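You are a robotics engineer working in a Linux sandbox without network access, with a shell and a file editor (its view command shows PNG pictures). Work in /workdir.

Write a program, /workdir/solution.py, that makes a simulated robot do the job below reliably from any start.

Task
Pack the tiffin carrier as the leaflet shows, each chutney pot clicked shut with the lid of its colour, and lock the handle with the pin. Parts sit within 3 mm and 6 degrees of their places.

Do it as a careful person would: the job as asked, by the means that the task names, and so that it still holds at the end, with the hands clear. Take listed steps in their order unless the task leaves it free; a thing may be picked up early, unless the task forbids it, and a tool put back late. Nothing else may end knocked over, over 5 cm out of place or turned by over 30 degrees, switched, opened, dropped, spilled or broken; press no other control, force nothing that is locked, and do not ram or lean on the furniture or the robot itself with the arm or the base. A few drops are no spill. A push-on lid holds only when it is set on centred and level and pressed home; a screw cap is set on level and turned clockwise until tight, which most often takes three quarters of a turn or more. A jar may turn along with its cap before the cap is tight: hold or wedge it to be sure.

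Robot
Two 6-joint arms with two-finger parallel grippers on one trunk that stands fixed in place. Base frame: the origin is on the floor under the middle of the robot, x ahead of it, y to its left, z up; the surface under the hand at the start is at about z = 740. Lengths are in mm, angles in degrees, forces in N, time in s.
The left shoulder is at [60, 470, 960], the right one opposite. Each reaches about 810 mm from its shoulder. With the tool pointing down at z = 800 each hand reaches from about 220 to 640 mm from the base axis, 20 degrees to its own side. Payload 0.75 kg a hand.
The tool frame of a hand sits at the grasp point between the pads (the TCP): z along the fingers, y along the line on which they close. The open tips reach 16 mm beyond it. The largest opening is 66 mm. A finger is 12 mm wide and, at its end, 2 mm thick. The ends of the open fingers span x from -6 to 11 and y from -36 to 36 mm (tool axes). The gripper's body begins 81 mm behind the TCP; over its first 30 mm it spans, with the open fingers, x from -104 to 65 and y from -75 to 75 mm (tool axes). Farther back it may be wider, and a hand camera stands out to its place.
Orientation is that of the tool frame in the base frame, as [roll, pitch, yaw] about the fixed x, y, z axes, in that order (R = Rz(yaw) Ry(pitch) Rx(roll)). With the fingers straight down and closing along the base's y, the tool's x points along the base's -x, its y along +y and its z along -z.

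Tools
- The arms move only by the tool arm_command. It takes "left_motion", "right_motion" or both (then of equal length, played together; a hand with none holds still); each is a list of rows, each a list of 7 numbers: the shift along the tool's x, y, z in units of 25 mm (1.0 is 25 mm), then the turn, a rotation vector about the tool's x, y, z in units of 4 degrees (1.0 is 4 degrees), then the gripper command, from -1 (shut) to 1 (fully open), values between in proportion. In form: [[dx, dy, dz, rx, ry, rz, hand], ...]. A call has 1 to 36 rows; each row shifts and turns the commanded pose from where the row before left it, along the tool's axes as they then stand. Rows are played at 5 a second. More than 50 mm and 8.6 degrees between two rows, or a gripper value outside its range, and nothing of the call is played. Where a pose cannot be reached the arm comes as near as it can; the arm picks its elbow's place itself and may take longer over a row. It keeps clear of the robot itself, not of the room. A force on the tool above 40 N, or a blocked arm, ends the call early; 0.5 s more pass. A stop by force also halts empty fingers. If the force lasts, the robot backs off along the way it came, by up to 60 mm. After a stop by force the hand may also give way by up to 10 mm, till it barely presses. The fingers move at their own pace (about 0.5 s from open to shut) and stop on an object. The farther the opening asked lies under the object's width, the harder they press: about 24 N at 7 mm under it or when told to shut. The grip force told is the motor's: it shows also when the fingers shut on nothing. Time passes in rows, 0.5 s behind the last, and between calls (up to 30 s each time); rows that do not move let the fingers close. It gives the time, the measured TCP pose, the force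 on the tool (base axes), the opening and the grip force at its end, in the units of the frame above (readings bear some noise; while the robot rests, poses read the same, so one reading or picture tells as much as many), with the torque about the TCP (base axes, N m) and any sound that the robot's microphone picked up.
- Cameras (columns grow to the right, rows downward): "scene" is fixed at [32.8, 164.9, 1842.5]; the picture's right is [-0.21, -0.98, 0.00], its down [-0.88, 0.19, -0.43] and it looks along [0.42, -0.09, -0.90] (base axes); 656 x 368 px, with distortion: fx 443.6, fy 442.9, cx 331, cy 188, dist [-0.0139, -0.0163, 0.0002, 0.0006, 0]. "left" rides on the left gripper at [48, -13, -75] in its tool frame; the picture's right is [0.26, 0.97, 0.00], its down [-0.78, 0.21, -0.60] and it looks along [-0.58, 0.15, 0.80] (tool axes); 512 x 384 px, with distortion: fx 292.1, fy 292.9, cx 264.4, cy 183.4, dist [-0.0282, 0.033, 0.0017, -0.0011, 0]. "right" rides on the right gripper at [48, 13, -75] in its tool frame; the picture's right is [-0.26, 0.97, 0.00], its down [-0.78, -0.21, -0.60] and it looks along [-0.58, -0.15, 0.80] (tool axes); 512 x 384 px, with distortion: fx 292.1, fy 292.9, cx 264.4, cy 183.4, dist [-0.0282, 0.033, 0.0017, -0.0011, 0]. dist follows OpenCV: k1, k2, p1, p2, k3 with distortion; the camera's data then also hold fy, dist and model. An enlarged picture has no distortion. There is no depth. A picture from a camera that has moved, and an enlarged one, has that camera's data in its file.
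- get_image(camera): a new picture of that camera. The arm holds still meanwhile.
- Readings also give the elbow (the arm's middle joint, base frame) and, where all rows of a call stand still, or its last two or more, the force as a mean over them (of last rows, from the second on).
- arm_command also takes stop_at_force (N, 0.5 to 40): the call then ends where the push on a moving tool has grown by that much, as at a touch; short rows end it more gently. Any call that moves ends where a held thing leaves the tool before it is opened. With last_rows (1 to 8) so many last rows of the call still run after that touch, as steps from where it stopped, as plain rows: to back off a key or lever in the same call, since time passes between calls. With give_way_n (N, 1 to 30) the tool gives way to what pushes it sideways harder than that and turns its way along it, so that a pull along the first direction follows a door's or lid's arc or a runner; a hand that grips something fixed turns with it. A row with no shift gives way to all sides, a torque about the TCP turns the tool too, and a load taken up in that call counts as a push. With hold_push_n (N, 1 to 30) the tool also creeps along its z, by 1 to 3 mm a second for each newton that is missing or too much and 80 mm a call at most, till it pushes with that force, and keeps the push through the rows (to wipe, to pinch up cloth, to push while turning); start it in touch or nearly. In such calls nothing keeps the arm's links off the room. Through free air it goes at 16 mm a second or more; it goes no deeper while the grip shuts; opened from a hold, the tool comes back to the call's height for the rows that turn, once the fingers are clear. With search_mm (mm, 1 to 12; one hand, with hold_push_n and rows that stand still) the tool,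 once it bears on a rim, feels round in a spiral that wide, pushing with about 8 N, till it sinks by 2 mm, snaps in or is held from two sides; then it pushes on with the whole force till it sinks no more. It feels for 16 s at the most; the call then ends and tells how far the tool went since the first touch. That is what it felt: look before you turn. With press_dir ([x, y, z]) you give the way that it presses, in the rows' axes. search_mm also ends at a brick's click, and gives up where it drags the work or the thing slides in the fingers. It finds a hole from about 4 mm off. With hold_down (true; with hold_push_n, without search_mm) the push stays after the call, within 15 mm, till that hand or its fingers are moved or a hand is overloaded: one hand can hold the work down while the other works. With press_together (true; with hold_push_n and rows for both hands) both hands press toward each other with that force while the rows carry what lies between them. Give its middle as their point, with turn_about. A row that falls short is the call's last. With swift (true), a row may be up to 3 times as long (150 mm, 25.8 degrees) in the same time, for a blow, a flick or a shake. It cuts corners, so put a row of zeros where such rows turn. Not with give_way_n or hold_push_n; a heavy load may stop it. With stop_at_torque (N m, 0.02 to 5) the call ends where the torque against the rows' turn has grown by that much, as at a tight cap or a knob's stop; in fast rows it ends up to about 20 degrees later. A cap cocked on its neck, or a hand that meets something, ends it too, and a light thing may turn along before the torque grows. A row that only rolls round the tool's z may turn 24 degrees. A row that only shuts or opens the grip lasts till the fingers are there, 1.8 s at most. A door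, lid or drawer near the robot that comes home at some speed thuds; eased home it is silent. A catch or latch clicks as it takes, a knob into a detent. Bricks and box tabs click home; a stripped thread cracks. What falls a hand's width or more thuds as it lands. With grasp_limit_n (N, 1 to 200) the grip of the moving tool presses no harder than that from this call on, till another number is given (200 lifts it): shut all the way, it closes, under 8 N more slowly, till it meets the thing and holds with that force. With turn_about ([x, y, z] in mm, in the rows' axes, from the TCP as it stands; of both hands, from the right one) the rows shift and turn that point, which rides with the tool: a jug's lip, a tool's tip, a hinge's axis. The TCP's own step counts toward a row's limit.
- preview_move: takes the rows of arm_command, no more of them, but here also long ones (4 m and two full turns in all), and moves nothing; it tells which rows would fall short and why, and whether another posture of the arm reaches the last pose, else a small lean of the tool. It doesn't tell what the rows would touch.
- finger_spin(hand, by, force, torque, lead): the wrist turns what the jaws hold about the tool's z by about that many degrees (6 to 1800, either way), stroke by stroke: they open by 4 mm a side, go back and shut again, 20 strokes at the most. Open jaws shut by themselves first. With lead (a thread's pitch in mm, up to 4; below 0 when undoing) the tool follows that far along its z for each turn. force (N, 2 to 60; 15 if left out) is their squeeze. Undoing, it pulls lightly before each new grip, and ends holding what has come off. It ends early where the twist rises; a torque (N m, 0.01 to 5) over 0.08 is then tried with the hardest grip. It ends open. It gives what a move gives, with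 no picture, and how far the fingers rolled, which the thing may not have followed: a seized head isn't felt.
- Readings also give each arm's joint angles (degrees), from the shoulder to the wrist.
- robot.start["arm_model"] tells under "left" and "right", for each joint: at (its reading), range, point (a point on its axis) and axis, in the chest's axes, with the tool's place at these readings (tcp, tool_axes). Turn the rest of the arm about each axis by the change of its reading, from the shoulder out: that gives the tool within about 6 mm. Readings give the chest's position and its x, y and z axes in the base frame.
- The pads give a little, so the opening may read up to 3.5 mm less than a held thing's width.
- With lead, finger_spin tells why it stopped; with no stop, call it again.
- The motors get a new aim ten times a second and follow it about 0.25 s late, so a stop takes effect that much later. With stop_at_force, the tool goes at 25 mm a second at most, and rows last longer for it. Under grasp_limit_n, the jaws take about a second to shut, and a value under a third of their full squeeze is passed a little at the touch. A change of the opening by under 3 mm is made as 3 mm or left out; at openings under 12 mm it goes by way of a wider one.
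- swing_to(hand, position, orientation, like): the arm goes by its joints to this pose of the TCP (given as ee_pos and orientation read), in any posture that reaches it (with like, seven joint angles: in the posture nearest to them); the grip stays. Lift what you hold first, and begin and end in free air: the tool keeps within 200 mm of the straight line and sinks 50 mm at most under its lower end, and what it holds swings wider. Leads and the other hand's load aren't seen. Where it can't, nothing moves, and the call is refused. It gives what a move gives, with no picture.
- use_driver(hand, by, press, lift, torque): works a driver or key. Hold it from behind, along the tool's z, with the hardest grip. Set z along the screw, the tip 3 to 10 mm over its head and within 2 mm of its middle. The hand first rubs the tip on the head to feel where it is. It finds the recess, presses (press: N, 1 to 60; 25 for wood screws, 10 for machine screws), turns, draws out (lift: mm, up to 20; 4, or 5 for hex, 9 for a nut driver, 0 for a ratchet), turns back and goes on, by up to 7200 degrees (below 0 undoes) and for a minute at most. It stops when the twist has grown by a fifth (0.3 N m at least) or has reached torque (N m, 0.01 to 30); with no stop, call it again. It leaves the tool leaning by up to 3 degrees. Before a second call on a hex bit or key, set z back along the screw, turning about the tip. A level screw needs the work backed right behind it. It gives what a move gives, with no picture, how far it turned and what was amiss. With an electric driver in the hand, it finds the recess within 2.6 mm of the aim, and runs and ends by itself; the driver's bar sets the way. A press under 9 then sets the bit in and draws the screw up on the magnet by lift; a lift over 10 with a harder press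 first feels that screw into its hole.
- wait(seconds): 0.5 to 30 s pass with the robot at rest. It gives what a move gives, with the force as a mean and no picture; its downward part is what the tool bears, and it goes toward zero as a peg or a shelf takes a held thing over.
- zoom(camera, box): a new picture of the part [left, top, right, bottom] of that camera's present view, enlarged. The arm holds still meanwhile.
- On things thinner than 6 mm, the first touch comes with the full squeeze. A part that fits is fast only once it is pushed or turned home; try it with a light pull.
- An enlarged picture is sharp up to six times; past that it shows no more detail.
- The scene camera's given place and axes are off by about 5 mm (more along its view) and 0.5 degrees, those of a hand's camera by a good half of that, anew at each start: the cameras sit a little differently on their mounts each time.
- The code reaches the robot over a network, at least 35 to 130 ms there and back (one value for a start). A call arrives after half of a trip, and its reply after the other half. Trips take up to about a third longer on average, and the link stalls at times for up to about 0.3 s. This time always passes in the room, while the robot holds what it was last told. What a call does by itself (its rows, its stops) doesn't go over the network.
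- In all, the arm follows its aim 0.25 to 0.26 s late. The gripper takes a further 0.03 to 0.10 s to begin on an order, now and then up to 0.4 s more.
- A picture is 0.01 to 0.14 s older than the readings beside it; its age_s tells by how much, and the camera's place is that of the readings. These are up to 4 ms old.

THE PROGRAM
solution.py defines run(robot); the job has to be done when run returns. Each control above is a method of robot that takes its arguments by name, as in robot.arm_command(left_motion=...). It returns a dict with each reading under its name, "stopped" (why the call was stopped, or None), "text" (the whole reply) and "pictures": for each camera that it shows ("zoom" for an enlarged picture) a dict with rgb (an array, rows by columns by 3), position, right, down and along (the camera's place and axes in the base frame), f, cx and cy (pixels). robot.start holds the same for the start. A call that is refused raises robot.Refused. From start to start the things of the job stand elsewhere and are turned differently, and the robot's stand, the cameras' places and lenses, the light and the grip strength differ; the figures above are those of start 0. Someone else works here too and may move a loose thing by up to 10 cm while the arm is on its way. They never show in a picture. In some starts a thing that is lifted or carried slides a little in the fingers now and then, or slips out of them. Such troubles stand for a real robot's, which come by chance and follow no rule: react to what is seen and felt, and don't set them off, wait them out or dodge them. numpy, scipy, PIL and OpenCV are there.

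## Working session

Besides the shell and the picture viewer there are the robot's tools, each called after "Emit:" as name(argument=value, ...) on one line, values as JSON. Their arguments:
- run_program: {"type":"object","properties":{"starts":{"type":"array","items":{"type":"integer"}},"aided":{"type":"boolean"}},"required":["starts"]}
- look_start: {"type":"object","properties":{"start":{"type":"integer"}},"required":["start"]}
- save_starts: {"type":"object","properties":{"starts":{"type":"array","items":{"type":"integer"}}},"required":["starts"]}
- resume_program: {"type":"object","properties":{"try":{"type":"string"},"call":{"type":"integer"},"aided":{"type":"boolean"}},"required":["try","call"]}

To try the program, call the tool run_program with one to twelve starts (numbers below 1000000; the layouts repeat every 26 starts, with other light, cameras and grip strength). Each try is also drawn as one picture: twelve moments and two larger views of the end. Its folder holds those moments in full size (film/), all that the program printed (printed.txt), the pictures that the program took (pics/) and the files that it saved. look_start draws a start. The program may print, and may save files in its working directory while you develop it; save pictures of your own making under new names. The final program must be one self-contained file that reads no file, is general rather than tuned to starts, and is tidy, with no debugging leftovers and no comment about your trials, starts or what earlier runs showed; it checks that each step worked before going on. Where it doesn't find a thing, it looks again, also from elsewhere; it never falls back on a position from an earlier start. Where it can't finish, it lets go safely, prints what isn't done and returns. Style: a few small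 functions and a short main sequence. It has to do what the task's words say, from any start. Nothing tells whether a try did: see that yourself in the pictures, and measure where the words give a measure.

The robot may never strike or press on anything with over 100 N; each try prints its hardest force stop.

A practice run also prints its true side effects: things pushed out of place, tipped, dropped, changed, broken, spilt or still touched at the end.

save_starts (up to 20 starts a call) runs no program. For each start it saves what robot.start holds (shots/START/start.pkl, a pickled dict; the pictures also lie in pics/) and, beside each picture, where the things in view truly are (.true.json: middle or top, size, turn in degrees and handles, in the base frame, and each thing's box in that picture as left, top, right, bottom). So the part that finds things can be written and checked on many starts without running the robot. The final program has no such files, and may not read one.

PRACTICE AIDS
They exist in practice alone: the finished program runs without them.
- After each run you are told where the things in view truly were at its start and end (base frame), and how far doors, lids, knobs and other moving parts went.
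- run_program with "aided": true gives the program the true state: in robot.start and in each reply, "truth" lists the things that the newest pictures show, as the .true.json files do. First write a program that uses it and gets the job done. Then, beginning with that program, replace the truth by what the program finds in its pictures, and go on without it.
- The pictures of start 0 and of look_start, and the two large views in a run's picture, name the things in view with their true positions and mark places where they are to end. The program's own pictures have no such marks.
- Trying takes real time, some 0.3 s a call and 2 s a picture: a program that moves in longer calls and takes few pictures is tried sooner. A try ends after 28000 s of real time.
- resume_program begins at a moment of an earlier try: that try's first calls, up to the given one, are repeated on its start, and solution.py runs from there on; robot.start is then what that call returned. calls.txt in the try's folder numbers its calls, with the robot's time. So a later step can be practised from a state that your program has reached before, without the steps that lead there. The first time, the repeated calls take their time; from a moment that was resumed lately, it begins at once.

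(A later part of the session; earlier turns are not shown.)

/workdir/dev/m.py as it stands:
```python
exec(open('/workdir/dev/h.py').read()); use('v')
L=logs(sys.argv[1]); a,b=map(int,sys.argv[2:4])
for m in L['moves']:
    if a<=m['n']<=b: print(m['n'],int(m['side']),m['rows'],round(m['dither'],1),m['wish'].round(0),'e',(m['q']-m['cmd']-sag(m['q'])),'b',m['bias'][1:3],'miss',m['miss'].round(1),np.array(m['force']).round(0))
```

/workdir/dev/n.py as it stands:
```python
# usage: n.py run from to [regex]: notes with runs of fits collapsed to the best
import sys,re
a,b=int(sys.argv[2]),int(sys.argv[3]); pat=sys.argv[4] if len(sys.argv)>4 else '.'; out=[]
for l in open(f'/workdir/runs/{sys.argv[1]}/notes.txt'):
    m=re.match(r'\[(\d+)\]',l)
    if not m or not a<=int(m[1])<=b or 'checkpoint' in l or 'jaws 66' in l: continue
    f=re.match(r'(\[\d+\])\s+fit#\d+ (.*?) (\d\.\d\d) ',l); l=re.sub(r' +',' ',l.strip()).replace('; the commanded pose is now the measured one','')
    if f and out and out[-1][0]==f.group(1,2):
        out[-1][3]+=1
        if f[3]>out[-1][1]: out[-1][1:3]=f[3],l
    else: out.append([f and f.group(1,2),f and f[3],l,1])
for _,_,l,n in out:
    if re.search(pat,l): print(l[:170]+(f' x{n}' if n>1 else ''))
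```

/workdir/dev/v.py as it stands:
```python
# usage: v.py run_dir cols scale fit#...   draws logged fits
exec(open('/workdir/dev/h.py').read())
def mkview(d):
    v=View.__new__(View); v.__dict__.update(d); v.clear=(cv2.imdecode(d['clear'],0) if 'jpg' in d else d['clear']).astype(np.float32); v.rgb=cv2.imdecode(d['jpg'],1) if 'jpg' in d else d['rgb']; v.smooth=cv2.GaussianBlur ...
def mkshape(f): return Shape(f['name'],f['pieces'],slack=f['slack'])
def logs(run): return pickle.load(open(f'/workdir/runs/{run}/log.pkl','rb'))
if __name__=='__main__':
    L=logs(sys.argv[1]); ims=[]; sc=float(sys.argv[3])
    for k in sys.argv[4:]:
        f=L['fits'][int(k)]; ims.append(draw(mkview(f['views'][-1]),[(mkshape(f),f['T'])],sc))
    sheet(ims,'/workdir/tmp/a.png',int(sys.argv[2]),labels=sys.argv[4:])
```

```bash
cd /workdir && for r in 027_start31 027_start37; do echo == $r; python3 dev/n.py $r 0 999 'SEEN|SLIDE|COAX|PRINT|push_pin|tip|SOUND|PLAN pin|fit.*pin|holes'; done
```

```text
== 027_start31
[73] PRINT the ribbed tin is not where it was
[126] SEEN ribbed tin [0.8 0. 0.6] [ 0. 0. -0.1] 0.96 misfit 0.40 in carrier [0.8 0. ] [([1.0, 0.0, 30.0], 0.0, 0)]
[189] SEEN cheela roll [ 0.4 1.6 -0.9] [ 0. 0. -0.6] 1.00 misfit 0.75 in carrier [ 0.7 -29.8] [([1.0, -31.0, 22.0], 1.0, 1)]
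[189] COAX cheela roll [-2.6 1.6 0. ]
[206] SEEN cheela roll [-0.6 -1.7 -3.5] [0. 0. 0.2] 1.00 misfit 0.99 in carrier [ 2.7 -33.2] [([3.0, -34.0, 22.0], 1.0, 1)]
[206] COAX cheela roll [ 2.4 -1.7 -3.5]
[226] SEEN cheela roll [ 0.7 -0.8 -3. ] [0. 0. 0.2] 1.00 misfit 0.86 in carrier [ 1.1 -32.3] [([1.0, -34.0, 22.0], 1.0, 1)]
[264] SEEN quartered tin [ 2.1 0.3 -0.4] [ 0. 0. -0.1] 0.85 misfit 1.31 in carrier [2.5 0.3] [([2.0, 0.0, 72.0], 0.0, 0)]
[264] SLIDE quartered tin [2.1 0.3 0. ]
[285] SEEN quartered tin [0.1 0.8 0.9] [0. 0. 0.] 0.96 misfit 0.49 in carrier [0.5 0.8] [([-0.0, 1.0, 72.0], 0.0, 0)]
[340] SEEN laddoo [-1.1 -0. 0.2] [0. 0. 0.] 1.00 misfit 0.59 in carrier [-25.9 -24.6] [([-26.0, -25.0, 68.0], '', 0)]
[340] SLIDE laddoo [1.4 2.5 0. ]
[359] SEEN laddoo [-0.3 -0.6 -0.5] [0. 0. 0.] 0.91 misfit 0.48 in carrier [-27.6 -27.7] [([-27.0, -27.0, 68.0], '', 0)]
[359] SLIDE laddoo [-2.8 -3.1 0. ]
[378] SEEN laddoo [-0.5 0.5 0.6] [0. 0. 0.] 1.00 misfit 0.38 in carrier [-25.2 -24.1] [([-24.0, -23.0, 68.0], '', 0)]
[378] SLIDE laddoo [-3.5 0.5 0. ]
[397] SEEN laddoo [0.1 0.7 0.3] [0. 0. 0.] 1.00 misfit 0.46 in carrier [-21.7 -23.9] [([-21.0, -24.0, 68.0], '', 0)]
[397] SLIDE laddoo [3.1 0.7 0. ]
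[414] SEEN laddoo [-0.2 -0.3 0.2] [0. 0. 0.] 1.00 misfit 0.35 in carrier [-24.9 -24.9] [([-23.0, -24.0, 68.0], '', 0)]
[414] SLIDE laddoo [-1.2 -3.3 0. ]
[434] SEEN laddoo [ 1.1 -0.6 0.8] [0. 0. 0.] 1.00 misfit 0.55 in carrier [-22.7 -22.2] [([-21.0, -22.0, 68.0], '', 0)]
[434] SLIDE laddoo [2.1 2.4 0. ]
[451] SEEN laddoo [-0.8 0.4 0.2] [0. 0. 0.] 1.00 misfit 0.42 in carrier [-25.5 -24.2] [([-24.0, -25.0, 68.0], '', 0)]
[451] PLAN pin right 0.12 l15 t0 d0 [311.2 127.7 763.9] -> [502.4 127.3 900. ]
[456] fit#133 pin 0.88 [ 0.2 -0.8 -0.2] [0. 0. 0.]
[460] fit#134 pin 0.86 [-0.2 0.1 -0.1] [ 0. -0. -0.1]
[465] fit#135 pin hand 0.86 [ 0.4 0.3 -0.8] [ 0.1 -0. -0.1]
[468] fit#136 pin hand 0.12 [-0.4 0.2 -0.1] [-0.1 0.2 -0.6]
[469] fit#137 tip hand 0.22 [0. 0. 0.] [ 0. -0.3 -0.1]
[471] fit#138 pin hand 0.14 [-0.1 0.1 -0. ] [ 0. -0.1 -0. ]
[472] fit#139 tip hand 0.62 [0. 0. 0.] [ 0. -0.1 0.2]
[476] fit#140 holes 0.42 [-0.7 0.1 -0.6] [ 0. 0. -0.2] x5
[481] push_pin False calls 5 miss [-1.7 -0.3 -3. ] tip [-1.5 -0.4 -3.9]
[484] fit#145 pin hand 0.33 [-1.6 0.5 -0.6] [0.1 0. 0. ]
[485] fit#146 tip hand 0.00 [-0. -0. 0.] [0. 0. 0.]
[487] fit#147 pin hand 0.88 [ 0.3 -0.1 -0.1] [-0. 0.7 -0.1]
[488] fit#148 tip hand 0.81 [-0. -0. 0.] [ 0. -0. 0.]
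[490] fit#149 pin hand 0.82 [ 0.2 -0.1 -0.1] [-0. 0.7 -0.1]
[491] fit#150 tip hand 0.29 [ 0. -0. 0.] [-0. 0. -0.]
[493] fit#151 pin hand 0.84 [ 0.2 -0.1 -0.1] [-0.1 0.4 -0.1]
[494] fit#152 tip hand 0.45 [ 0. -0. 0.] [-0. -0.1 -0. ]
[494] PRINT EXC the pin's tip is not to be seen
== 027_start37
[105] SEEN ribbed tin [ 0.4 -0.1 0.4] [ 0. 0. -0.7] 0.97 misfit 0.20 in carrier [ 0.4 -0.1] [([0.0, 0.0, 30.0], 0.0, 0)]
[161] SEEN cheela roll [-0.3 -0.5 -0.9] [0. 0. 0.] 1.00 misfit 0.28 in carrier [ -0.3 -32.1] [([-1.0, -33.0, 23.0], 0.0, 0)]
[161] COAX cheela roll [-3.3 -0.5 0. ]
[182] SEEN cheela roll [-4.1 -0.2 -1.4] [ 0. 0. -0.] 1.00 misfit 1.70 in carrier [ -1.1 -31.8] [([-1.0, -32.0, 23.0], 0.0, 0)]
[182] COAX cheela roll [-1.1 -0.2 -1.4]
[201] SEEN cheela roll [-0.4 0.8 -1.5] [ 0. 0. -0.4] 1.00 misfit 0.42 in carrier [ -0.4 -30.8] [([-1.0, -31.0, 23.0], 0.0, 0)]
[238] SEEN quartered tin [-3.5 -3.2 -0.8] [0. 0. 2.] 0.90 misfit 2.57 in carrier [-3.4 -3.3] [([-1.0, -0.0, 72.0], 1.0, 0)]
[238] SLIDE quartered tin [-3.5 -3.2 0. ]
[262] SEEN quartered tin [1.4 2.1 1.1] [ 0. 0. -0.3] 0.96 misfit 1.33 in carrier [1.6 2. ] [([1.0, 1.0, 72.0], 0.0, 0)]
[262] SLIDE quartered tin [1.4 2.1 0. ]
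[283] SEEN quartered tin [ 0.8 -0.2 1.3] [0. 0. 0.1] 0.99 misfit 0.55 in carrier [ 1. -0.3] [([1.0, 0.0, 72.0], 0.0, 0)]
[315] SEEN laddoo [-0.5 -1.3 0.2] [0. 0. 0.] 1.00 misfit 0.62 in carrier [-25. -26.4] [([-25.0, -26.0, 68.0], '', 0)]
[315] SLIDE laddoo [2. 1.2 0. ]
[337] SEEN laddoo [-0.3 -0.3 -0.6] [0. 0. 0.] 0.97 misfit 0.34 in carrier [-27.4 -27.9] [([-27.0, -27.0, 68.0], '', 0)]
[337] SLIDE laddoo [-2.8 -2.8 0. ]
[356] SEEN laddoo [-0.2 -0.6 0. ] [0. 0. 0.] 1.00 misfit 0.33 in carrier [-24.7 -25.7] [([-24.0, -24.0, 68.0], '', 0)]
[356] SLIDE laddoo [-3.2 -0.6 0. ]
[382] SEEN laddoo [-4.9 -2.7 -0.7] [0. 0. 0.] 1.00 misfit 2.49 in carrier [-26.5 -27.8] [([-26.0, -26.0, 68.0], '', 0)]
[382] SLIDE laddoo [-1.9 -2.7 0. ]
[387] PRINT something is in the left hand's way
[387] SLIDE laddoo [-2.9 -5.7 0. ]
[406] SEEN laddoo [ 0.6 -0.8 0.5] [0. 0. 0.] 1.00 misfit 0.57 in carrier [-22.9 -22.9] [([-22.0, -22.0, 68.0], '', 0)]
[406] SLIDE laddoo [1.6 2.2 0. ]
[415] PRINT something is in the way at the laddoo
[417] PLAN pin right 0.15 l15 t0 d0 [373.2 128.7 764. ] -> [537.5 153.5 899. ]
[422] fit#131 pin 0.87 [-0.2 -0.8 -0.2] [-0. -0. 0.1]
[425] fit#132 pin 0.89 [ 0.1 -0.4 0. ] [-0. 0. -0.]
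[430] fit#133 pin hand 0.84 [ 0.1 -0.6 -1.1] [-0.8 -0.1 -0.4]
[433] fit#134 pin hand 0.41 [ 0.2 0. -0.2] [-0. 0.8 -0.1]
[434] fit#135 tip hand 0.57 [ 0. -0. -0.] [-0. 0. -0.]
[438] fit#137 holes 0.87 [-0.3 0.1 0.9] [ 0. 0. -0.1] x5
[445] push_pin True calls 7 miss [-0.9 1.4 -0.6] tip [-1.2 1.5 -0.4]
[457] push_pin False calls 9 miss [-2. 1.6 -3.3] tip [-2.9 1.6 -3.7]
[461] fit#141 pin hand 0.13 [ 0.5 -0.1 0.5] [0. 0.3 0.2]
[462] fit#142 tip hand 0.62 [-0. 0. -0.] [0. 0.5 0.1]
[468] fit#145 holes 0.53 [ 0. -0. -0.3] [ 0. 0. -0.] x5
[475] push_pin True calls 7 miss [ 0.3 -0.6 -2.4] tip [ 0.5 -0.6 -2.6]
[483] push_pin False calls 5 miss [-9.5 9.7 -2. ] tip [-11.8 10. -0.1]
[487] fit#148 pin hand 0.86 [0.3 0. 0.4] [0.1 0.5 0.2]
[488] fit#149 tip hand 0.31 [ 0. -0. 0.] [-0. 0.2 0. ]
[490] fit#150 pin hand 0.61 [ 0.5 -0. 0. ] [0.2 0.9 0.4]
[491] fit#151 tip hand 0.76 [0. 0. 0.] [ 0. -0. -0.1]
[495] fit#153 holes 0.64 [ 0.3 -0. -0.5] [ 0. 0. -0.1] x5
[501] push_pin False calls 6 miss [-6.2 10.3 1.8] tip [-9.8 10.6 2.9]
[504] fit#157 pin hand 0.31 [-0.3 0.2 0.4] [-0.2 0.7 -0.5]
[505] fit#158 tip hand 0.60 [0. 0. 0.] [ 0. -0. 0.1]
[509] fit#161 holes 0.67 [ 1.1 -0. 0.1] [ 0. 0. -0.4] x5
[515] push_pin False calls 6 miss [-1.9 3.2 0.5] tip [-3.9 3.3 -0.4]
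[518] fit#164 pin hand 0.90 [ 0.1 -0.3 0.2] [0.1 0.9 0.3]
[519] fit#165 tip hand 0.30 [-0. 0. 0.] [0. 0.3 0. ]
[521] fit#166 pin hand 0.55 [ 0.4 -0.2 -0.3] [0.2 1. 0.6]
[522] fit#167 tip hand 0.76 [-0. 0. 0.] [ 0. 0. -0.1]
[526] fit#170 holes 0.66 [ 1.2 -0. 0.1] [ 0. 0. -0.8] x5
[535] push_pin True calls 9 miss [-1.1 1.2 -0.7] tip [-1.6 1.2 -1.1]
[547] push_pin True calls 9 miss [-0.5 -0.4 -0.5] tip [-0.4 -0.4 -0.9]
[554] fit#204 pin 0.51 [ 0.9 -0.1 0.2] [0. 0.4 0.4] x32
[554] SEEN pin [-60.3 -0.5 0.3] [0. 0. 8.6] 0.32 misfit 25.13 in carrier [-60.3 -0.5] []
```

View /workdir/runs/027_start37/film.png

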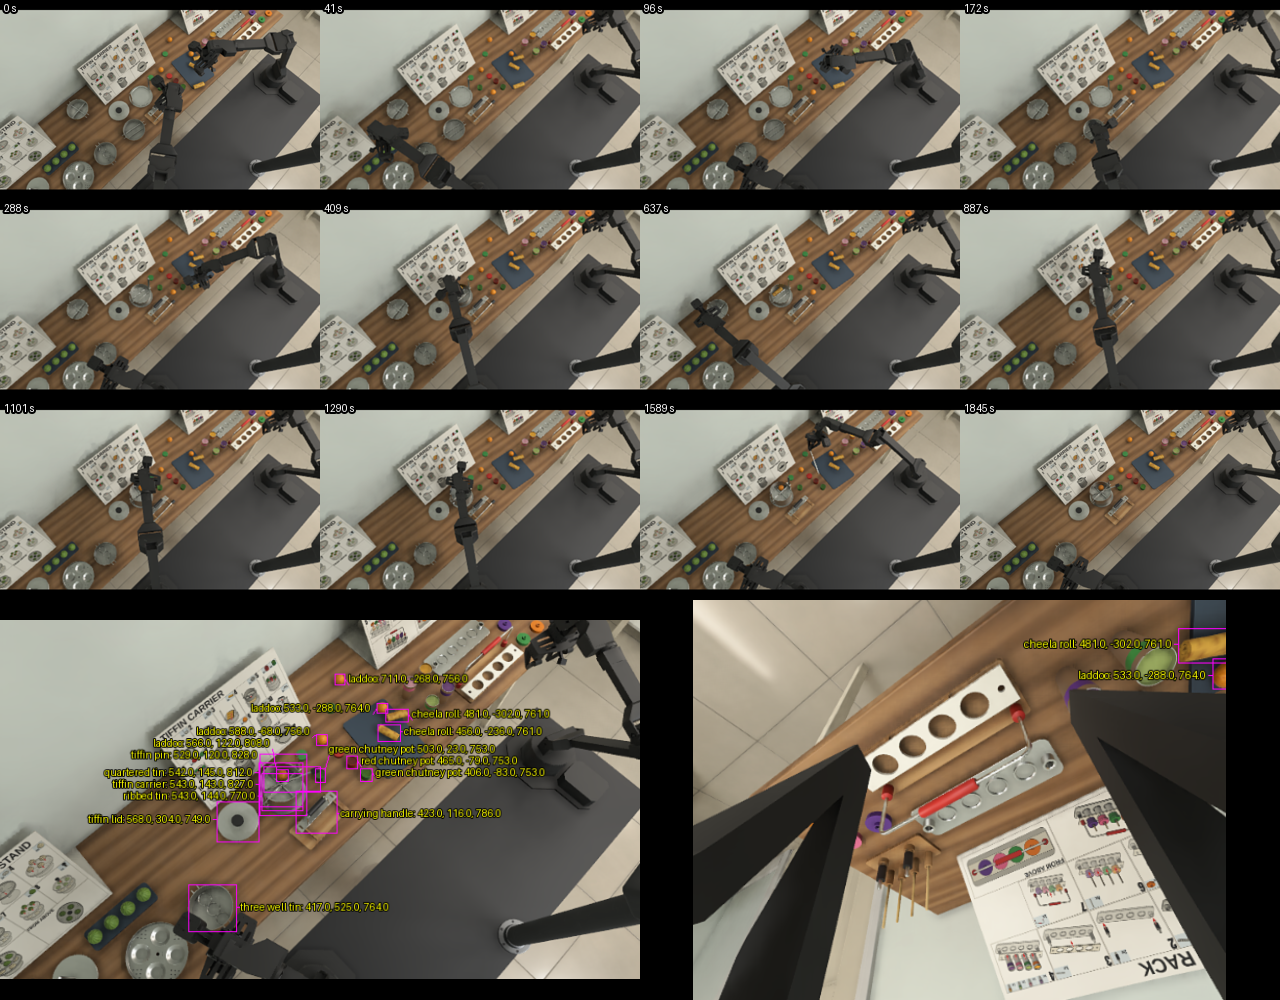

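```bash
cd /workdir && cat dev/v2.py && python3 dev/v2.py 4 0.75 027_start37:134 027_start37:135 027_start37:137 027_start37:141 027_start37:142 027_start37:145 027_start37:150 027_start37:151 027_start37:153 027_start37:166 027_start37:167 027_start37:170 && python3 dev/m.py 027_start37 435 550
```

```text
# usage: v2.py cols scale run:fit[:0]...
exec(open('/workdir/dev/v.py').read().split('\nif __name__')[0])
ims=[];C={}
for k in sys.argv[3:]:
    r,i,*z=k.split(':'); L=C.setdefault(r,None) or logs(r); C[r]=L; f=L['fits'][int(i)]
    ims.append(draw(mkview(f['views'][-1]),[(mkshape(f),f['T0' if z else 'T'])],float(sys.argv[2])))
sheet(ims,'/workdir/tmp/a.png',int(sys.argv[1]),labels=[a[4:] for a in sys.argv[3:]])
435 -1 23 0.0 [ 47.  28.  99. -93.  25.  29.] e [ 0.02  0.12 -0.16  1.36 -0.24 -1.55] b [ 0.02 -0.03] miss [-0.1  0.7  2. ] [ 2.  2. -3.]
437 -1 20 1.4 [ 47.  28.  99. -93.  25.  29.] e [-0.    0.07  0.34 -0.45 -0.08  0.13] b [ 0.02 -0.03] miss [0.1 2.  2.5] [ 0.  0. -1.]
439 -1 21 1.4 [ 47.  30.  97. -90.  26.  26.] e [ 0.03 -0.02  0.2   0.11 -0.09 -0.09] b [ 0.02 -0.03] miss [0.1 1.5 1.4] [-2. -2. -1.]
440 -1 20 1.4 [ 47.  30.  97. -90.  26.  26.] e [ 0.11  0.12  0.06 -0.16  0.17  0.27] b [ 0.02 -0.11] miss [-0.3  0.3  0.6] [ 0.  1. -0.]
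441 -1 20 1.4 [ 47.  30.  97. -90.  26.  26.] e [-0.07  0.16 -0.09  0.4   0.05 -0.61] b [-0.03 -0.09] miss [-1.3  1.1  0.6] [ 2.  1. -0.]
442 -1 20 1.4 [ 47.  30.  97. -90.  26.  26.] e [ 0.09  0.16 -0.13  1.03  0.01 -1.11] b [-0.08 -0.03] miss [ 0.5 -0.5  0.9] [ 2.  1. -1.]
443 -1 20 1.4 [ 47.  30.  97. -90.  26.  26.] e [ 0.01  0.19  0.12  0.05 -0.1  -0.36] b [-0.1   0.02] miss [0.2 0.4 1.6] [ 2.  1. -1.]
444 -1 20 1.4 [ 47.  30.  97. -90.  26.  26.] e [-0.02  0.17 -0.05  0.49 -0.08 -0.67] b [-0.12 -0.02] miss [-0.3  0.3  0.4] [-1. -2.  0.]
445 -1 32 1.4 [ 49.  32.  93. -86.  27.  23.] e [-0.11  0.02  0.04  0.39  0.02 -0.57] b [-0.12 -0.02] miss [-0.9  1.4 -0.6] [-0. -1. -1.]
446 -1 23 1.4 [ 50.  33.  90. -83.  28.  20.] e [-0.06  0.13 -0.07  0.75 -0.   -1.1 ] b [-0.12 -0.02] miss [-0.6  0.8  0.2] [-1. -1. -0.]
448 -1 41 1.4 [ 57.  50.  58. -62.  39.  -2.] e [-0.32  0.   -0.09  0.42  0.07 -0.17] b [-0.12 -0.02] miss [-3.3  2.8 -1.8] [ 0. -1. -0.]
449 -1 20 1.4 [ 57.  50.  58. -62.  39.  -2.] e [-0.23 -0.04 -0.26  0.32  0.31 -0.47] b [-0.12 -0.02] miss [-3.1  2.4 -3.5] [-3. -6. -0.]
450 -1 20 1.4 [ 57.  50.  58. -62.  39.  -2.] e [-0.45  0.13 -0.01  0.34  0.16 -0.32] b [-0.04  0.12] miss [-2.8  3.3  2. ] [-1. -3. -0.]
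451 -1 20 1.4 [ 57.  50.  58. -62.  39.  -2.] e [-0.55  0.15 -0.31  0.64  0.15 -0.72] b [-0.08  0.08] miss [-2.8  1.9 -0.2] [-0. -3. -1.]
452 -1 20 1.4 [ 57.  50.  58. -62.  39.  -2.] e [-0.58  0.21 -0.32  0.61  0.27 -0.8 ] b [-0.1   0.15] miss [-2.2  1.9  0.6] [-2. -4. -1.]
453 -1 20 1.4 [ 57.  50.  58. -62.  39.  -2.] e [-0.7   0.15 -0.05  0.95  0.13 -1.15] b [-0.13  0.2 ] miss [-1.7  2.6  2.1] [-2. -5. -2.]
454 -1 20 1.4 [ 57.  50.  58. -62.  39.  -2.] e [-0.58  0.19 -0.39  0.44  0.26 -0.64] b [-0.14  0.16] miss [-1.5  0.5 -1.2] [ 2.  1. -0.]
455 -1 20 1.4 [ 57.  50.  58. -62.  39.  -2.] e [-0.55  0.23 -0.45  0.22  0.21 -0.28] b [-0.15  0.21] miss [-1.2 -0.2 -1.3] [ 1.  1. -1.]
456 -1 20 1.4 [ 57.  50.  58. -62.  39.  -2.] e [-0.58  0.28 -0.47  0.41  0.27 -0.54] b [-0.16  0.26] miss [-1.1  0.3 -0.2] [ 1.  0. -2.]
457 -1 30 1.4 [ 58.  54.  51. -59.  42.  -5.] e [-0.71 -0.02 -0.46  0.6   0.41 -0.73] b [-0.19  0.3 ] miss [-2.   1.6 -3.3] [-1. -4. -0.]
458 -1 5 0.0 [ 57.  50.  59. -62.  39.  -1.] e [-0.45  0.77 -0.58 -0.02  0.02 -0.27] b [-0.19  0.3 ] miss [-0.  -1.6  3.9] [ 7.  9. -2.]
459 -1 15 0.0 [ 47.  29.  99. -92.  25.  28.] e [-0.06  0.42 -0.05  0.36 -0.11 -0.75] b [-0.19  0.3 ] miss [ 4.4 -3.7  4.1] [ 0.  1. -2.]
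460 -1 22 0.0 [101.  27. 108. -22.  50. 105.] e [-0.15 -6.73 -2.75  1.97  9.02 -3.23] b [-0.19  0.3 ] miss [  1.   -1.4 -58.9] [-1.  2.  4.]
463 -1 25 0.0 [ 44.  27.  98. -80.  18.  16.] e [  0.14  -5.55  -3.49  22.25   4.3  -24.4 ] b [-0.19  0.3 ] miss [  4.   -2.8 -58.4] [1. 1. 1.]
465 -1 20 1.4 [ 44.  27.  98. -80.  18.  16.] e [-0.02 -0.03  0.17  0.17 -0.13 -0.45] b [-0.19  0.3 ] miss [ 5.  -3.7  0.7] [-1. -0. -1.]
466 -1 20 1.4 [ 44.  27.  98. -80.  18.  16.] e [ 0.1   0.04  0.24 -0.25  0.07  0.04] b [-0.07  0.07] miss [ 3.1 -2.   1.2] [-1.  1. -1.]
467 -1 20 1.4 [ 44.  27.  98. -80.  18.  16.] e [ 0.11  0.06  0.14 -0.96  0.06  0.8 ] b [-0.06 -0.06] miss [ 1.2 -1.8 -0.4] [1. 1. 0.]
469 -1 21 1.4 [ 45.  28.  97. -78.  19.  15.] e [-0.    0.24 -0.1   0.62  0.04 -0.64] b [-0.06 -0.06] miss [ 0.7 -1.3  1.3] [ 2.  1. -2.]
470 -1 20 1.4 [ 45.  28.  97. -78.  19.  15.] e [ 0.04  0.24  0.09  0.2   0.05 -0.33] b [-0.15  0.02] miss [ 1.  -0.4  1.5] [ 2.  1. -0.]
471 -1 20 1.4 [ 45.  28.  97. -78.  19.  15.] e [ 0.12  0.26 -0.16  0.4   0.12 -0.66] b [-0.19 -0.02] miss [ 0.3 -1.5 -0.4] [ 2.  0. -2.]
472 -1 20 1.4 [ 45.  28.  97. -78.  19.  15.] e [ 0.11  0.22 -0.09 -0.4   0.19  0.31] b [-0.21  0.04] miss [-0.2 -0.7 -1. ] [ 1.  1. -0.]
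473 -1 20 1.4 [ 45.  28.  97. -78.  19.  15.] e [ 0.23  0.18  0.15  0.09  0.33 -0.13] b [-0.21  0.05] miss [1.5 0.  1. ] [-2. -1. -0.]
474 -1 20 1.4 [ 45.  28.  97. -78.  19.  15.] e [ 0.1   0.17 -0.04  0.19  0.18 -0.63] b [-0.2  0. ] miss [-0.1 -0.2 -0.6] [-1.  0. -1.]
475 -1 32 1.4 [ 47.  30.  93. -74.  21.  11.] e [ 0.19 -0.02  0.04 -0.2   0.24 -0.04] b [-0.2  0. ] miss [ 0.3 -0.6 -2.4] [-1. -0. -1.]
476 -1 23 1.4 [ 48.  31.  91. -72.  22.   9.] e [ 0.07  0.14 -0.04  0.03  0.14 -0.26] b [-0.2  0. ] miss [-0.4 -0.1 -1.1] [-0.  0. -1.]
478 -1 41 1.4 [ 55.  48.  60. -52.  35.  -9.] e [ 0.08  0.29 -0.32  0.42  0.28 -0.68] b [-0.2  0. ] miss [-0.4 -0.5 -0.8] [ 3.  3. -1.]
479 -1 20 1.4 [ 55.  48.  60. -52.  35.  -9.] e [ 0.07  0.29 -0.35  0.28  0.28 -0.59] b [-0.2  0. ] miss [-0.7 -0.5 -1.2] [ 2.  5. -1.]
480 -1 20 1.4 [ 55.  48.  60. -52.  35.  -9.] e [ 0.14  0.36 -0.58  0.28  0.14 -0.46] b [-0.25  0.18] miss [-0.1 -1.9 -1.6] [ 4.  5. -2.]
481 -1 20 1.4 [ 55.  48.  60. -52.  35.  -9.] e [ 0.04  0.32 -0.46  0.15  0.2  -0.24] b [-0.29  0.34] miss [-0.9  0.3 -0.7] [ 3.  4. -1.]
482 -1 20 1.4 [ 55.  48.  60. -52.  35.  -9.] e [ 0.02  0.19 -0.29  0.46  0.16 -0.69] b [-0.3   0.38] miss [-0.1  0.5 -0.4] [-2. -3. -1.]
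483 -1 30 1.4 [ 56.  52.  53. -49.  38. -12.] e [-0.94  0.06 -0.29  0.11  0.55 -1.09] b [-0.3   0.38] miss [-9.5  9.7 -2. ] [ 1. -2.  1.]
484 -1 4 0.0 [ 55.  48.  61. -52.  35.  -9.] e [-0.63  0.81 -0.92  0.09  0.27  0.2 ] b [-0.3   0.38] miss [-7.3  4.9  2. ] [11. 13. -2.]
485 -1 15 0.0 [ 44.  27.  99. -81.  18.  17.] e [ 0.05  0.25 -0.21  1.08  0.04 -1.46] b [-0.3   0.38] miss [1.1 0.5 1.4] [ 0.  0. -3.]
486 -1 21 0.0 [  19.   66.   29.   26.   77. -148.] e [ 0.01  0.24 -1.51 -0.59  0.96  0.04] b [-0.3   0.38] miss [-2.2  2.3 -5.6] [ 0.  0. -0.]
489 -1 17 0.0 [ 17.   2. 144.  24.  33. -80.] e [ 0.5  -0.18 -0.27 -0.46 -0.29  0.56] b [-0.3   0.38] miss [-1.  -0.4 -1.5] [ 1.  1. -1.]
492 -1 15 0.0 [ 42.  27.  96. -53.  15. -10.] e [-0.04  0.37  0.05  0.53  0.13 -0.67] b [-0.3   0.38] miss [1.1 2.2 3.6] [ 1. -0. -0.]
494 -1 20 1.4 [ 42.  27.  96. -53.  15. -10.] e [ 0.08  0.22  0.07 -0.58  0.14  0.25] b [-0.3   0.38] miss [1.1 1.4 1.6] [ 1.  1. -2.]
496 -1 21 1.4 [ 43.  28.  94. -52.  16. -11.] e [-0.08 -0.25  0.26 -0.73 -0.01  0.52] b [-0.3   0.38] miss [ 0.3  2.7 -2.2] [-1. -1.  1.]
497 -1 20 1.4 [ 43.  28.  94. -52.  16. -11.] e [-0.04  0.15 -0.03 -0.44  0.03  0.27] b [-0.02  0.08] miss [-0.3  0.4  1.4] [ 2.  1. -1.]
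498 -1 20 1.4 [ 43.  28.  94. -52.  16. -11.] e [ 0.09  0.14  0.17  0.8   0.2  -1.14] b [-0.07  0.06] miss [2.3 0.2 3.1] [-3. -2. -1.]
499 -1 20 1.4 [ 43.  28.  94. -52.  16. -11.] e [ 0.01  0.14  0.03  1.19  0.14 -1.5 ] b [-0.1  -0.02] miss [ 0.9 -0.   1.4] [-0.  0. -2.]
500 -1 20 1.4 [ 43.  28.  94. -52.  16. -11.] e [ 0.17  0.18 -0.05 -0.68  0.26  0.58] b [-0.11 -0.02] miss [ 0.2 -0.8 -0.1] [-1. -1. -1.]
501 -1 32 1.4 [ 44.  30.  91. -50.  18. -12.] e [-1.04  0.09  0.18  0.68  0.51 -0.72] b [-0.11 -0.02] miss [-6.2 10.3  1.8] [-3. -6. -0.]
502 -1 5 0.0 [ 42.  27.  96. -53.  15. -11.] e [ 0.17  0.45 -0.34 -0.94  0.12  0.58] b [-0.11 -0.02] miss [-0.9 -2.1  0.4] [ 3.  4. -1.]
503 -1 12 0.0 [  17.    6.  135.   23.   23. -108.] e [ 0.13  0.75 -0.27  0.1  -0.08 -0.22] b [-0.11 -0.02] miss [-1.  -0.7  2.5] [ 2.  1. -4.]
506 -1 14 0.0 [ 44.  27.  98. -79.  18.  15.] e [ 0.04  0.4  -0.34  0.81 -0.1  -0.99] b [-0.11 -0.02] miss [-0.3 -1.8  1.1] [ 0.  0. -0.]
508 -1 20 1.4 [ 44.  27.  98. -79.  18.  15.] e [ 0.01  0.28  0.11 -0.53 -0.16  0.37] b [-0.11 -0.02] miss [ 0.4 -0.6  1.8] [ 3.  3. -3.]
510 -1 21 1.4 [ 45.  28.  96. -77.  19.  14.] e [-0.02 -0.01  0.1   0.09  0.03 -0.37] b [-0.11 -0.02] miss [ 0.1  0.2 -0.8] [-0. -1.  1.]
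511 -1 20 1.4 [ 45.  28.  96. -77.  19.  14.] e [ 0.05  0.03  0.08  0.53  0.07 -0.71] b [-0.05 -0.06] miss [ 0.7 -0.3  0.4] [ 1.  1. -1.]
512 -1 20 1.4 [ 45.  28.  96. -77.  19.  14.] e [ 0.05  0.03  0.11  0.3  -0.01 -0.55] b [-0.04 -0.07] miss [ 0.5 -0.3  0.2] [-1. -1. -0.]
513 -1 20 1.4 [ 45.  28.  96. -77.  19.  14.] e [ 0.06  0.01  0.14  0.68  0.08 -0.95] b [-0.04 -0.08] miss [0.6 0.1 0.5] [-1. -1. -1.]
514 -1 20 1.4 [ 45.  28.  96. -77.  19.  14.] e [-0.08  0.04  0.06  0.3  -0.11 -0.7 ] b [-0.03 -0.1 ] miss [-0.8  0.3 -0.3] [-1. -1. -0.]
515 -1 32 1.4 [ 47.  30.  93. -73.  21.  10.] e [-0.24  0.01  0.37 -0.81  0.13  1.04] b [-0.03 -0.1 ] miss [-1.9  3.2  0.5] [-1. -1. -0.]
516 -1 7 0.0 [ 44.  27.  98. -79.  18.  15.] e [ 0.13  0.38 -0.19  0.86  0.21 -1.02] b [-0.03 -0.1 ] miss [-0.1 -0.9  2.1] [ 1.  2. -2.]
517 -1 21 0.0 [  19.   67.   28.   26.   77. -148.] e [-0.06  0.25 -0.37 -0.42  0.15  0.25] b [-0.03 -0.1 ] miss [-1.9  3.   1.1] [12.  4. -2.]
520 -1 17 0.0 [ 17.   2. 144.  24.  33. -80.] e [-0.03 -0.27 -0.37 -0.5   0.06  0.33] b [-0.03 -0.1 ] miss [-4.1  0.7 -2.4] [1. 0. 2.]
523 -1 18 0.0 [ 44.  27.  99. -81.  17.  17.] e [-0.15  0.18  0.15  0.97 -0.2  -1.21] b [-0.03 -0.1 ] miss [-0.2  1.1  2.3] [ 0. -0. -2.]
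525 -1 20 1.4 [ 44.  27.  99. -81.  17.  17.] e [ 0.04  0.14  0.02  0.2   0.02 -0.46] b [-0.03 -0.1 ] miss [-0.2 -0.4  0.5] [ 2.  1. -3.]
527 -1 21 1.4 [ 46.  28.  98. -79.  19.  16.] e [-0.09  0.14  0.22 -0.07 -0.18 -0.14] b [-0.03 -0.1 ] miss [-0.3  0.7  1.5] [ 0.  0. -1.]
528 -1 20 1.4 [ 46.  28.  98. -79.  19.  16.] e [ 0.13  0.15  0.25 -0.24  0.17  0.09] b [-0.08 -0.16] miss [ 0.8 -0.2  0.9] [ 0.  2. -1.]
529 -1 20 1.4 [ 46.  28.  98. -79.  19.  16.] e [ 0.05  0.13  0.36 -0.51 -0.04  0.06] b [-0.11 -0.19] miss [0.5 0.2 0.9] [ 1.  1. -2.]
530 -1 20 1.4 [ 46.  28.  98. -79.  19.  16.] e [-0.13  0.2   0.15 -0.5  -0.07  0.21] b [-0.12 -0.25] miss [-1.5  0.7 -0.2] [0. 2. 0.]
531 -1 20 1.4 [ 46.  28.  98. -79.  19.  16.] e [-0.01  0.24  0.25 -0.97  0.06  0.72] b [-0.14 -0.22] miss [-0.4  0.3  0.6] [ 0.  2. -0.]
532 -1 20 1.4 [ 46.  28.  98. -79.  19.  16.] e [ 0.02  0.22  0.02 -0.37  0.11  0.17] b [-0.17 -0.23] miss [-0.6 -0.6 -0.8] [ 1.  2. -1.]
533 -1 20 1.4 [ 46.  28.  98. -79.  19.  16.] e [ 0.    0.23  0.22 -0.37 -0.04 -0.03] b [-0.18 -0.18] miss [ 0.3 -0.1  0.8] [-1. -1.  0.]
534 -1 20 1.4 [ 46.  28.  98. -79.  19.  16.] e [-0.03  0.22  0.11 -0.42 -0.12  0.23] b [-0.19 -0.19] miss [-0.3 -0.5 -0.2] [ 0.  0. -2.]
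535 -1 32 1.4 [ 47.  30.  94. -75.  21.  13.] e [-0.16  0.13  0.23 -0.73 -0.03  0.48] b [-0.19 -0.19] miss [-1.1  1.2 -0.7] [ 0.  1. -0.]
536 -1 23 1.4 [ 48.  31.  92. -72.  22.  10.] e [-0.08  0.34  0.02  0.24 -0.08 -0.53] b [-0.19 -0.19] miss [-0.4 -0.1  1.1] [ 1.  2. -2.]
538 -1 41 1.4 [ 55.  48.  60. -52.  35.  -9.] e [-0.05  0.    0.29 -0.34 -0.15  0.43] b [-0.19 -0.19] miss [-0.1 -0.  -1.6] [1. 0. 0.]
539 -1 20 1.4 [ 55.  48.  60. -52.  35.  -9.] e [-0.1   0.04  0.07  0.4   0.13 -0.66] b [-0.19 -0.19] miss [-0.2  0.4 -1.3] [-2. -2. -0.]
540 -1 20 1.4 [ 55.  48.  60. -52.  35.  -9.] e [-0.02 -0.01  0.23  0.56  0.13 -0.8 ] b [-0.12 -0.13] miss [ 1.3 -0.1  0.3] [-1. -1. -2.]
541 -1 20 1.4 [ 55.  48.  60. -52.  35.  -9.] e [-0.09 -0.04 -0.04 -0.16 -0.13  0.1 ] b [-0.07 -0.17] miss [-1.3 -0.9 -3.5] [3. 4. 0.]
542 -1 20 1.4 [ 55.  48.  60. -52.  35.  -9.] e [-0.1   0.22 -0.12  0.4   0.29 -0.57] b [-0.03 -0.1 ] miss [-0.4  0.6  1.5] [-0. -1. -1.]
543 -1 20 1.4 [ 55.  48.  60. -52.  35.  -9.] e [ 0.    0.27  0.08  0.08  0.19 -0.32] b [-0.09 -0.04] miss [0.7 0.  2.5] [-1. -2. -2.]
544 -1 20 1.4 [ 55.  48.  60. -52.  35.  -9.] e [-0.08  0.32 -0.21  0.42  0.28 -0.59] b [-0.13 -0.05] miss [-0.4  0.   1. ] [-4. -7. -1.]
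545 -1 20 1.4 [ 55.  48.  60. -52.  35.  -9.] e [-0.13  0.31 -0.09 -0.29 -0.26  0.08] b [-0.17  0.01] miss [-1.2 -0.8 -0.2] [ 5.  7. -1.]
546 -1 20 1.4 [ 55.  48.  60. -52.  35.  -9.] e [ 0.01  0.44 -0.08 -0.22  0.1  -0.15] b [-0.2   0.03] miss [ 0.3 -0.4  2. ] [ 3.  5. -2.]
547 -1 30 1.4 [ 56.  51.  54. -50.  38. -12.] e [-0.05  0.28 -0.04 -0.35 -0.1   0.04] b [-0.25  0.04] miss [-0.5 -0.4 -0.5] [ 2.  3. -1.]
548 -1 22 1.4 [ 57.  53.  51. -49.  39. -13.] e [-0.03  0.11  0.08 -0.53 -0.14  0.13] b [-0.25  0.04] miss [-0.4 -0.4 -2. ] [ 5.  8. -1.]
550 -1 6 0.0 [ 58.  48.  57. -52.  38.  -9.] e [-0.09  0.7  -0.62  0.29  0.19 -0.31] b [-0.25  0.04] miss [-0.9 -0.9  1.8] [ 2.  3. -1.]
```

View /workdir/tmp/a.png

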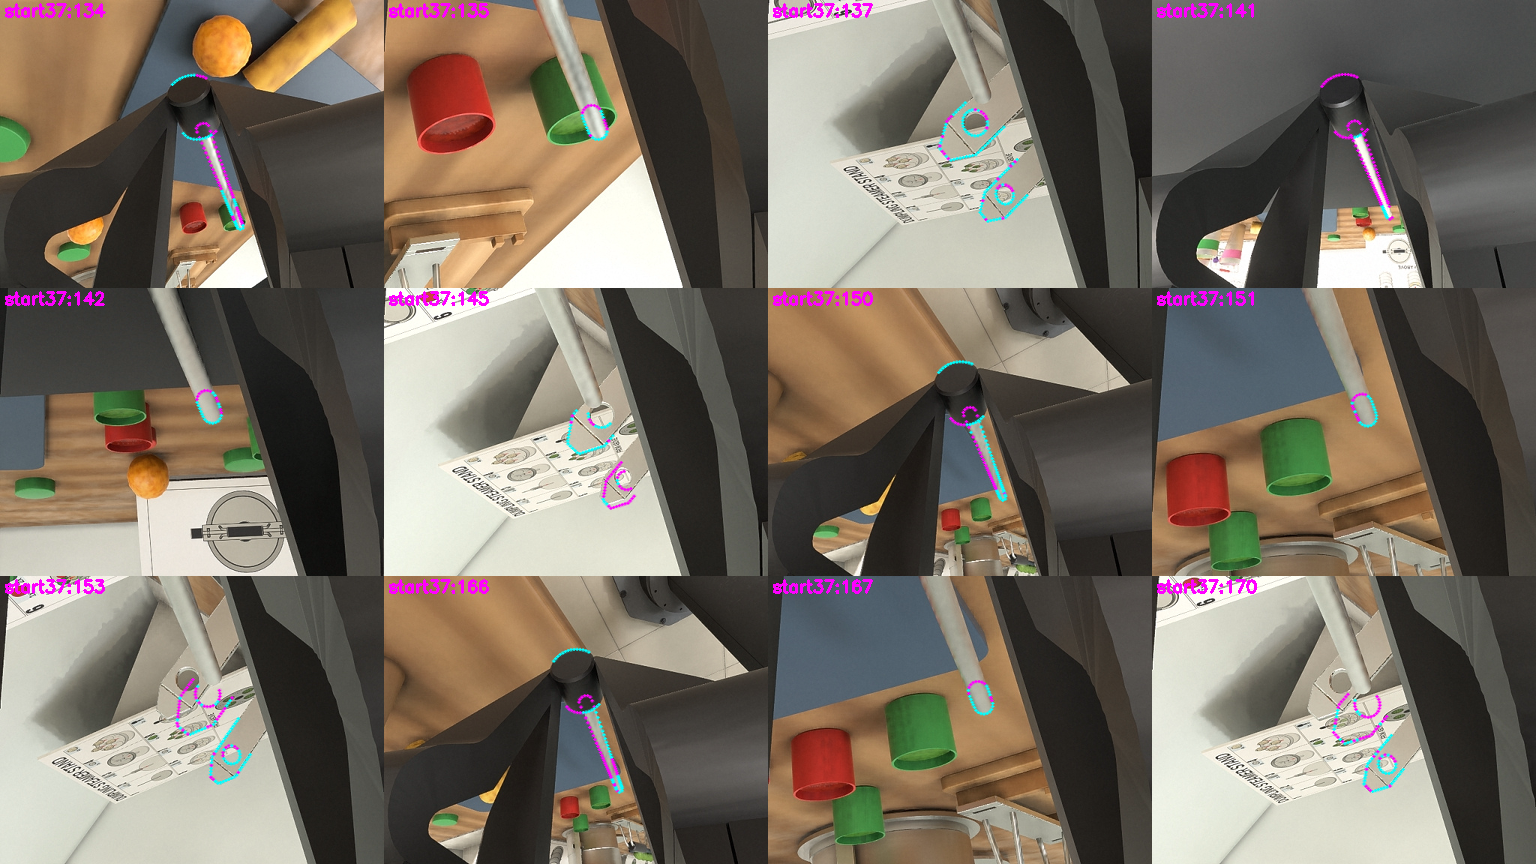

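```bash
cd /workdir && for r in runs/02[356]_*; do r=$(basename $r); if grep -q push_pin runs/$r/notes.txt; then echo == $r; python3 dev/n.py $r 0 9999 'SEEN pin|push_pin|PLAN pin' | cut -c1-90 | sed 's/push_pin //; s/calls //' | head -9; fi; done
```

```text
== 025_start1
[967] PLAN pin right 0.29 l15 t0 d0 [327.2 171.3 763.9] -> [513.8 189.4 899.6]
[999] True 6 miss [-0.1 0.5 -0.8] tip [-0.3 0.5 -1.1]
[1006] True 4 miss [ 0.6 0.3 -0.5] tip [ 0.2 0.4 -0.4]
[1013] SEEN pin [ 1.9 -0.4 -1. ] [ 0.1 -0.6 0.4] 0.86 misfit 0.80 in carrier [ 2.9 -0.5] [
== 025_start10
[905] PLAN pin left 0.57 l0 t0 d0 [331. 249.3 764. ] -> [520.4 237.1 899.7]
[952] PLAN pin left 0.57 l0 t0 d0 [340.5 247.8 763.4] -> [519.6 237.3 899.6]
[981] False 5 miss [12. 13.5 -0.6] tip [ 7.1 13.9 0.6]
[994] True 3 miss [-0.2 0.2 1.4] tip [-0.5 0.2 1. ]
[1000] True 3 miss [ 0.3 0. -0.8] tip [ 0.2 0.1 -0.5]
[1007] SEEN pin [ 1. -0.5 -1. ] [-0. -1.6 0.7] 0.66 misfit 0.48 in carrier [ 2. -0.5] []
== 025_start11
[1083] PLAN pin right 0.18 l15 t0 d0 [373. 128.5 763.8] -> [544.8 152.2 899.6]
[1119] True 9 miss [-0.7 0.4 -1.3] tip [-0.7 0.4 -1.5]
[1131] True 9 miss [ 1.3 0.2 -0.4] tip [1.8 0.2 0.2]
[1138] SEEN pin [0. 0. 0.] [0. 0. 0.] 0.26 misfit 0.00 in carrier [ 1.1 -0.3] []
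== 025_start12
[1063] PLAN pin right 0.19 l15 t0 d0 [360.8 120.7 764.6] -> [538.3 135.8 899. ]
[1097] True 7 miss [ 0.1 -0.7 0.2] tip [ 0.4 -0.7 0.2]
[1106] True 6 miss [-0.1 -0.1 -0.9] tip [ 0.5 -0.1 -1. ]
[1113] SEEN pin [ 1.1 0.2 -1.1] [-0. -0.8 -0.5] 0.75 misfit 0.45 in carrier [2.1 0.1] []
== 025_start3
[1412] PLAN pin right 0.22 l15 t0 d0 [290. 172.5 763.6] -> [486.9 182.6 899.8]
[1447] True 6 miss [-0.3 0.7 -0.2] tip [-0.5 0.7 0. ]
[1455] True 5 miss [ 0.2 -0.4 0.8] tip [-0.1 -0.4 0.6]
[1462] SEEN pin [ 1.8 -0.6 -0.8] [-0. -0.8 0. ] 0.78 misfit 0.81 in carrier [ 2.8 -0.7] []
== 025_start4
[1294] PLAN pin right 0.17 l15 t0 d0 [352.2 63. 763.9] -> [523.2 100.8 899.3]
[1328] False 6 miss [-7.5 14.1 2. ] tip [-8.9 14.2 5. ]
[1340] False 3 miss [-4.9 7.8 0.3] tip [-5.8 7.9 1.6]
[1352] True 3 miss [-0. -0.3 -0.9] tip [-0.1 -0.3 -1.2]
[1361] True 6 miss [ 0.7 0.6 -1.3] tip [ 0.9 0.6 -0.9]
[1368] SEEN pin [ 1.8 -0.7 -1. ] [ 0.1 -0.6 0.3] 0.90 misfit 0.81 in carrier [ 2.8 -0.8] [
== 025_start5
[1065] PLAN pin right 0.16 l15 t0 d0 [311.2 127.6 763.8] -> [502.2 127.9 899.2]
[1098] True 7 miss [-1.6 -0.7 -3. ] tip [-1.2 -0.8 -3.2]
[1110] True 9 miss [-4.9 2.6 -3.3] tip [-6.5 2.8 -3.7]
[1117] SEEN pin [-0. 0. 0.] [0. 0. 0.] 0.30 misfit 0.00 in carrier [ 1. -0.1] []
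[1242] PLAN pin right 0.20 l15 t0 d0 [ 418.2 -261.2 763.9] -> [502.4 127.7 899. ]
[1270] PLAN pin right 0.20 l15 t0 d0 [ 385.5 -136.9 764. ] -> [502.5 127.5 898.9]
== 026_start5
[512] PLAN pin right 0.12 l15 t0 d0 [311.4 128. 763.9] -> [502.2 125.9 900.1]
[540] False 6 miss [-2.9 7.1 3.5] tip [-5.3 7.5 4.7]
[556] True 8 miss [-0.5 -0.3 0.6] tip [-1. -0.3 0.4]
[567] False 8 miss [-4.9 4.5 -2.4] tip [-5.5 4.6 -1.2]
[574] False 7 miss [-1.5 3.7 -3.9] tip [-0.9 3.6 -3. ]
[583] True 9 miss [-3.6 2.3 -5.1] tip [-3. 2.3 -4.4]
[590] SEEN pin [-1.7 1.4 -0.5] [ 0. 0. -1.] 0.46 misfit 0.91 in carrier [-1.7 1.4] []
```

```bash
cd /workdir && python3 dev/n.py 025_start11 1083 1140 'fit' | cut -c1-100; python3 dev/n.py 025_start12 1063 1120 'fit' | cut -c1-100;  python3 dev/m.py 025_start11 1119 1133
```

```text
[1087] fit#496 tiffin lid 0.42 [ 0.2 -0.3 -0.3] [0. 0. 0.]
[1092] fit#497 pin 0.88 [ 0. -0.2 0. ] [ 0. 0. -0.1]
[1095] fit#498 pin 0.84 [-0.4 -0.3 -0.1] [-0. -0. 0.]
[1101] fit#499 pin hand 0.92 [ 0.1 -0.4 -0.4] [-0. 0.1 -0. ]
[1104] fit#539 pin hand 0.71 [-3. -0.6 -2.1] [1.7 1.3 1.4] x61
[1105] fit#571 tip hand 0.59 [ 0. 0. -0.] [-0. 0.2 0.2] x17
[1109] fit#625 pin hand 0.70 [-1.4 0.9 1.3] [-0.1 2.7 -1. ] x61
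[1110] fit#639 holes 0.38 [ 0.1 -0. 0.2] [-0. -0. -0.3] x5
[1138] fit#644 tiffin lid 0.31 [ 2.8 -1.8 0.1] [0. 0. 0.]
[1138] fit#645 pin 0.26 [-0.6 6.3 0.1] [0. 0.9 0.2]
[1138] SEEN pin [0. 0. 0.] [0. 0. 0.] 0.26 misfit 0.00 in carrier [ 1.1 -0.3] []
[1068] fit#634 tiffin lid 0.52 [ 0.7 0.1 -0.1] [0. 0. 0.]
[1072] fit#635 pin 0.89 [ 0. 0. -0.4] [-0. -0. -0.1]
[1076] fit#636 pin 0.87 [ 0. 0.1 -0.2] [-0. -0. -0.1]
[1081] fit#637 pin hand 0.90 [ 0.4 -0.8 -0.7] [-0.4 0.1 -0.2]
[1084] fit#638 pin hand 0.67 [ 0.2 -0. -0.2] [0.2 1.2 0.2]
[1085] fit#654 tip hand 0.39 [ 0. -0. -0.] [-0. 0. 0.2] x17
[1089] fit#656 pin hand 0.79 [-0.1 -0.1 0.1] [-0.1 0.2 0. ]
[1090] fit#657 holes 0.71 [-0.6 0.1 0.7] [ 0. -0. 0.3] x5
[1113] fit#662 tiffin lid 0.53 [ 0.4 -0.4 -0.4] [0. 0. 0.]
[1113] fit#663 pin 0.75 [-0.2 1. -1.1] [-0. -0.8 -0.5]
[1113] SEEN pin [ 1.1 0.2 -1.1] [-0. -0.8 -0.5] 0.75 misfit 0.45 in carrier [2.1 0.1] []
1119 -1 32 1.4 [ 42.  31.  85. -23.  23. -38.] e [-0.12  0.06 -0.1   0.5   0.26 -0.87] b [-0.15  0.03] miss [-0.7  0.4 -1.3] [ 0. -0. -2.]
1120 -1 24 1.4 [ 43.  33.  82. -24.  24. -37.] e [-0.04  0.15 -0.1   0.23  0.6  -0.62] b [-0.15  0.03] miss [-0.1  0.9  0.2] [-3. -3. -1.]
1122 -1 41 1.4 [ 51.  51.  49. -24.  41. -34.] e [ 0.53 -0.11 -0.19  0.38  0.33 -0.75] b [-0.15  0.03] miss [ 4.7 -5.1 -4.1] [-2. -0.  2.]
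1123 -1 20 1.4 [ 51.  51.  49. -24.  41. -34.] e [ 0.4  -0.14 -0.07  0.52  0.13 -0.86] b [-0.15  0.03] miss [ 3.8 -4.4 -3.8] [-2. -2. -0.]
1124 -1 20 1.4 [ 51.  51.  49. -24.  41. -34.] e [ 0.54 -0.22  0.1   0.44  0.1  -0.96] b [-0.01  0.05] miss [ 3.3 -3.  -1.8] [2. 5. 2.]
1125 -1 20 1.4 [ 51.  51.  49. -24.  41. -34.] e [ 0.6  -0.2   0.25  0.55  0.32 -1.05] b [ 0.08 -0.01] miss [ 3.3 -1.4  0.8] [-7. -8. -2.]
1126 -1 20 1.4 [ 51.  51.  49. -24.  41. -34.] e [ 0.68  0.01  0.11  0.25  0.2  -1.01] b [ 0.12 -0.09] miss [ 2.  -1.8  1.6] [-0.  2. -2.]
1127 -1 20 1.4 [ 51.  51.  49. -24.  41. -34.] e [ 0.64  0.05  0.19  0.26  0.21 -0.6 ] b [ 0.08 -0.09] miss [ 1.3 -0.7  2.3] [-0.  2. -2.]
1128 -1 20 1.4 [ 51.  51.  49. -24.  41. -34.] e [ 0.65  0.18 -0.06  0.27  0.38 -1.03] b [ 0.05 -0.12] miss [ 0.8 -0.8  1.7] [ 3.  5. -1.]
1129 -1 20 1.4 [ 51.  51.  49. -24.  41. -34.] e [ 0.62  0.24 -0.15  0.08  0.56 -0.93] b [ 0.   -0.08] miss [0.1 0.2 1.7] [-6. -6. -2.]
1130 -1 20 1.4 [ 51.  51.  49. -24.  41. -34.] e [ 0.62  0.29 -0.37  0.4   0.56 -1.14] b [-0.05 -0.03] miss [ 0.2 -0.8  0.6] [-2. -1. -2.]
1131 -1 30 1.4 [ 52.  55.  41. -23.  45. -35.] e [ 0.61 -0.03 -0.04  0.66  0.73 -1.33] b [-0.09  0.04] miss [ 1.3  0.2 -0.4] [-10. -12.  -2.]
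1132 -1 22 1.4 [ 53.  58.  36. -23.  48. -36.] e [ 0.54  0.13 -0.    0.69  0.65 -1.26] b [-0.09  0.04] miss [0.7 0.7 1.7] [-4. -3. -2.]
```

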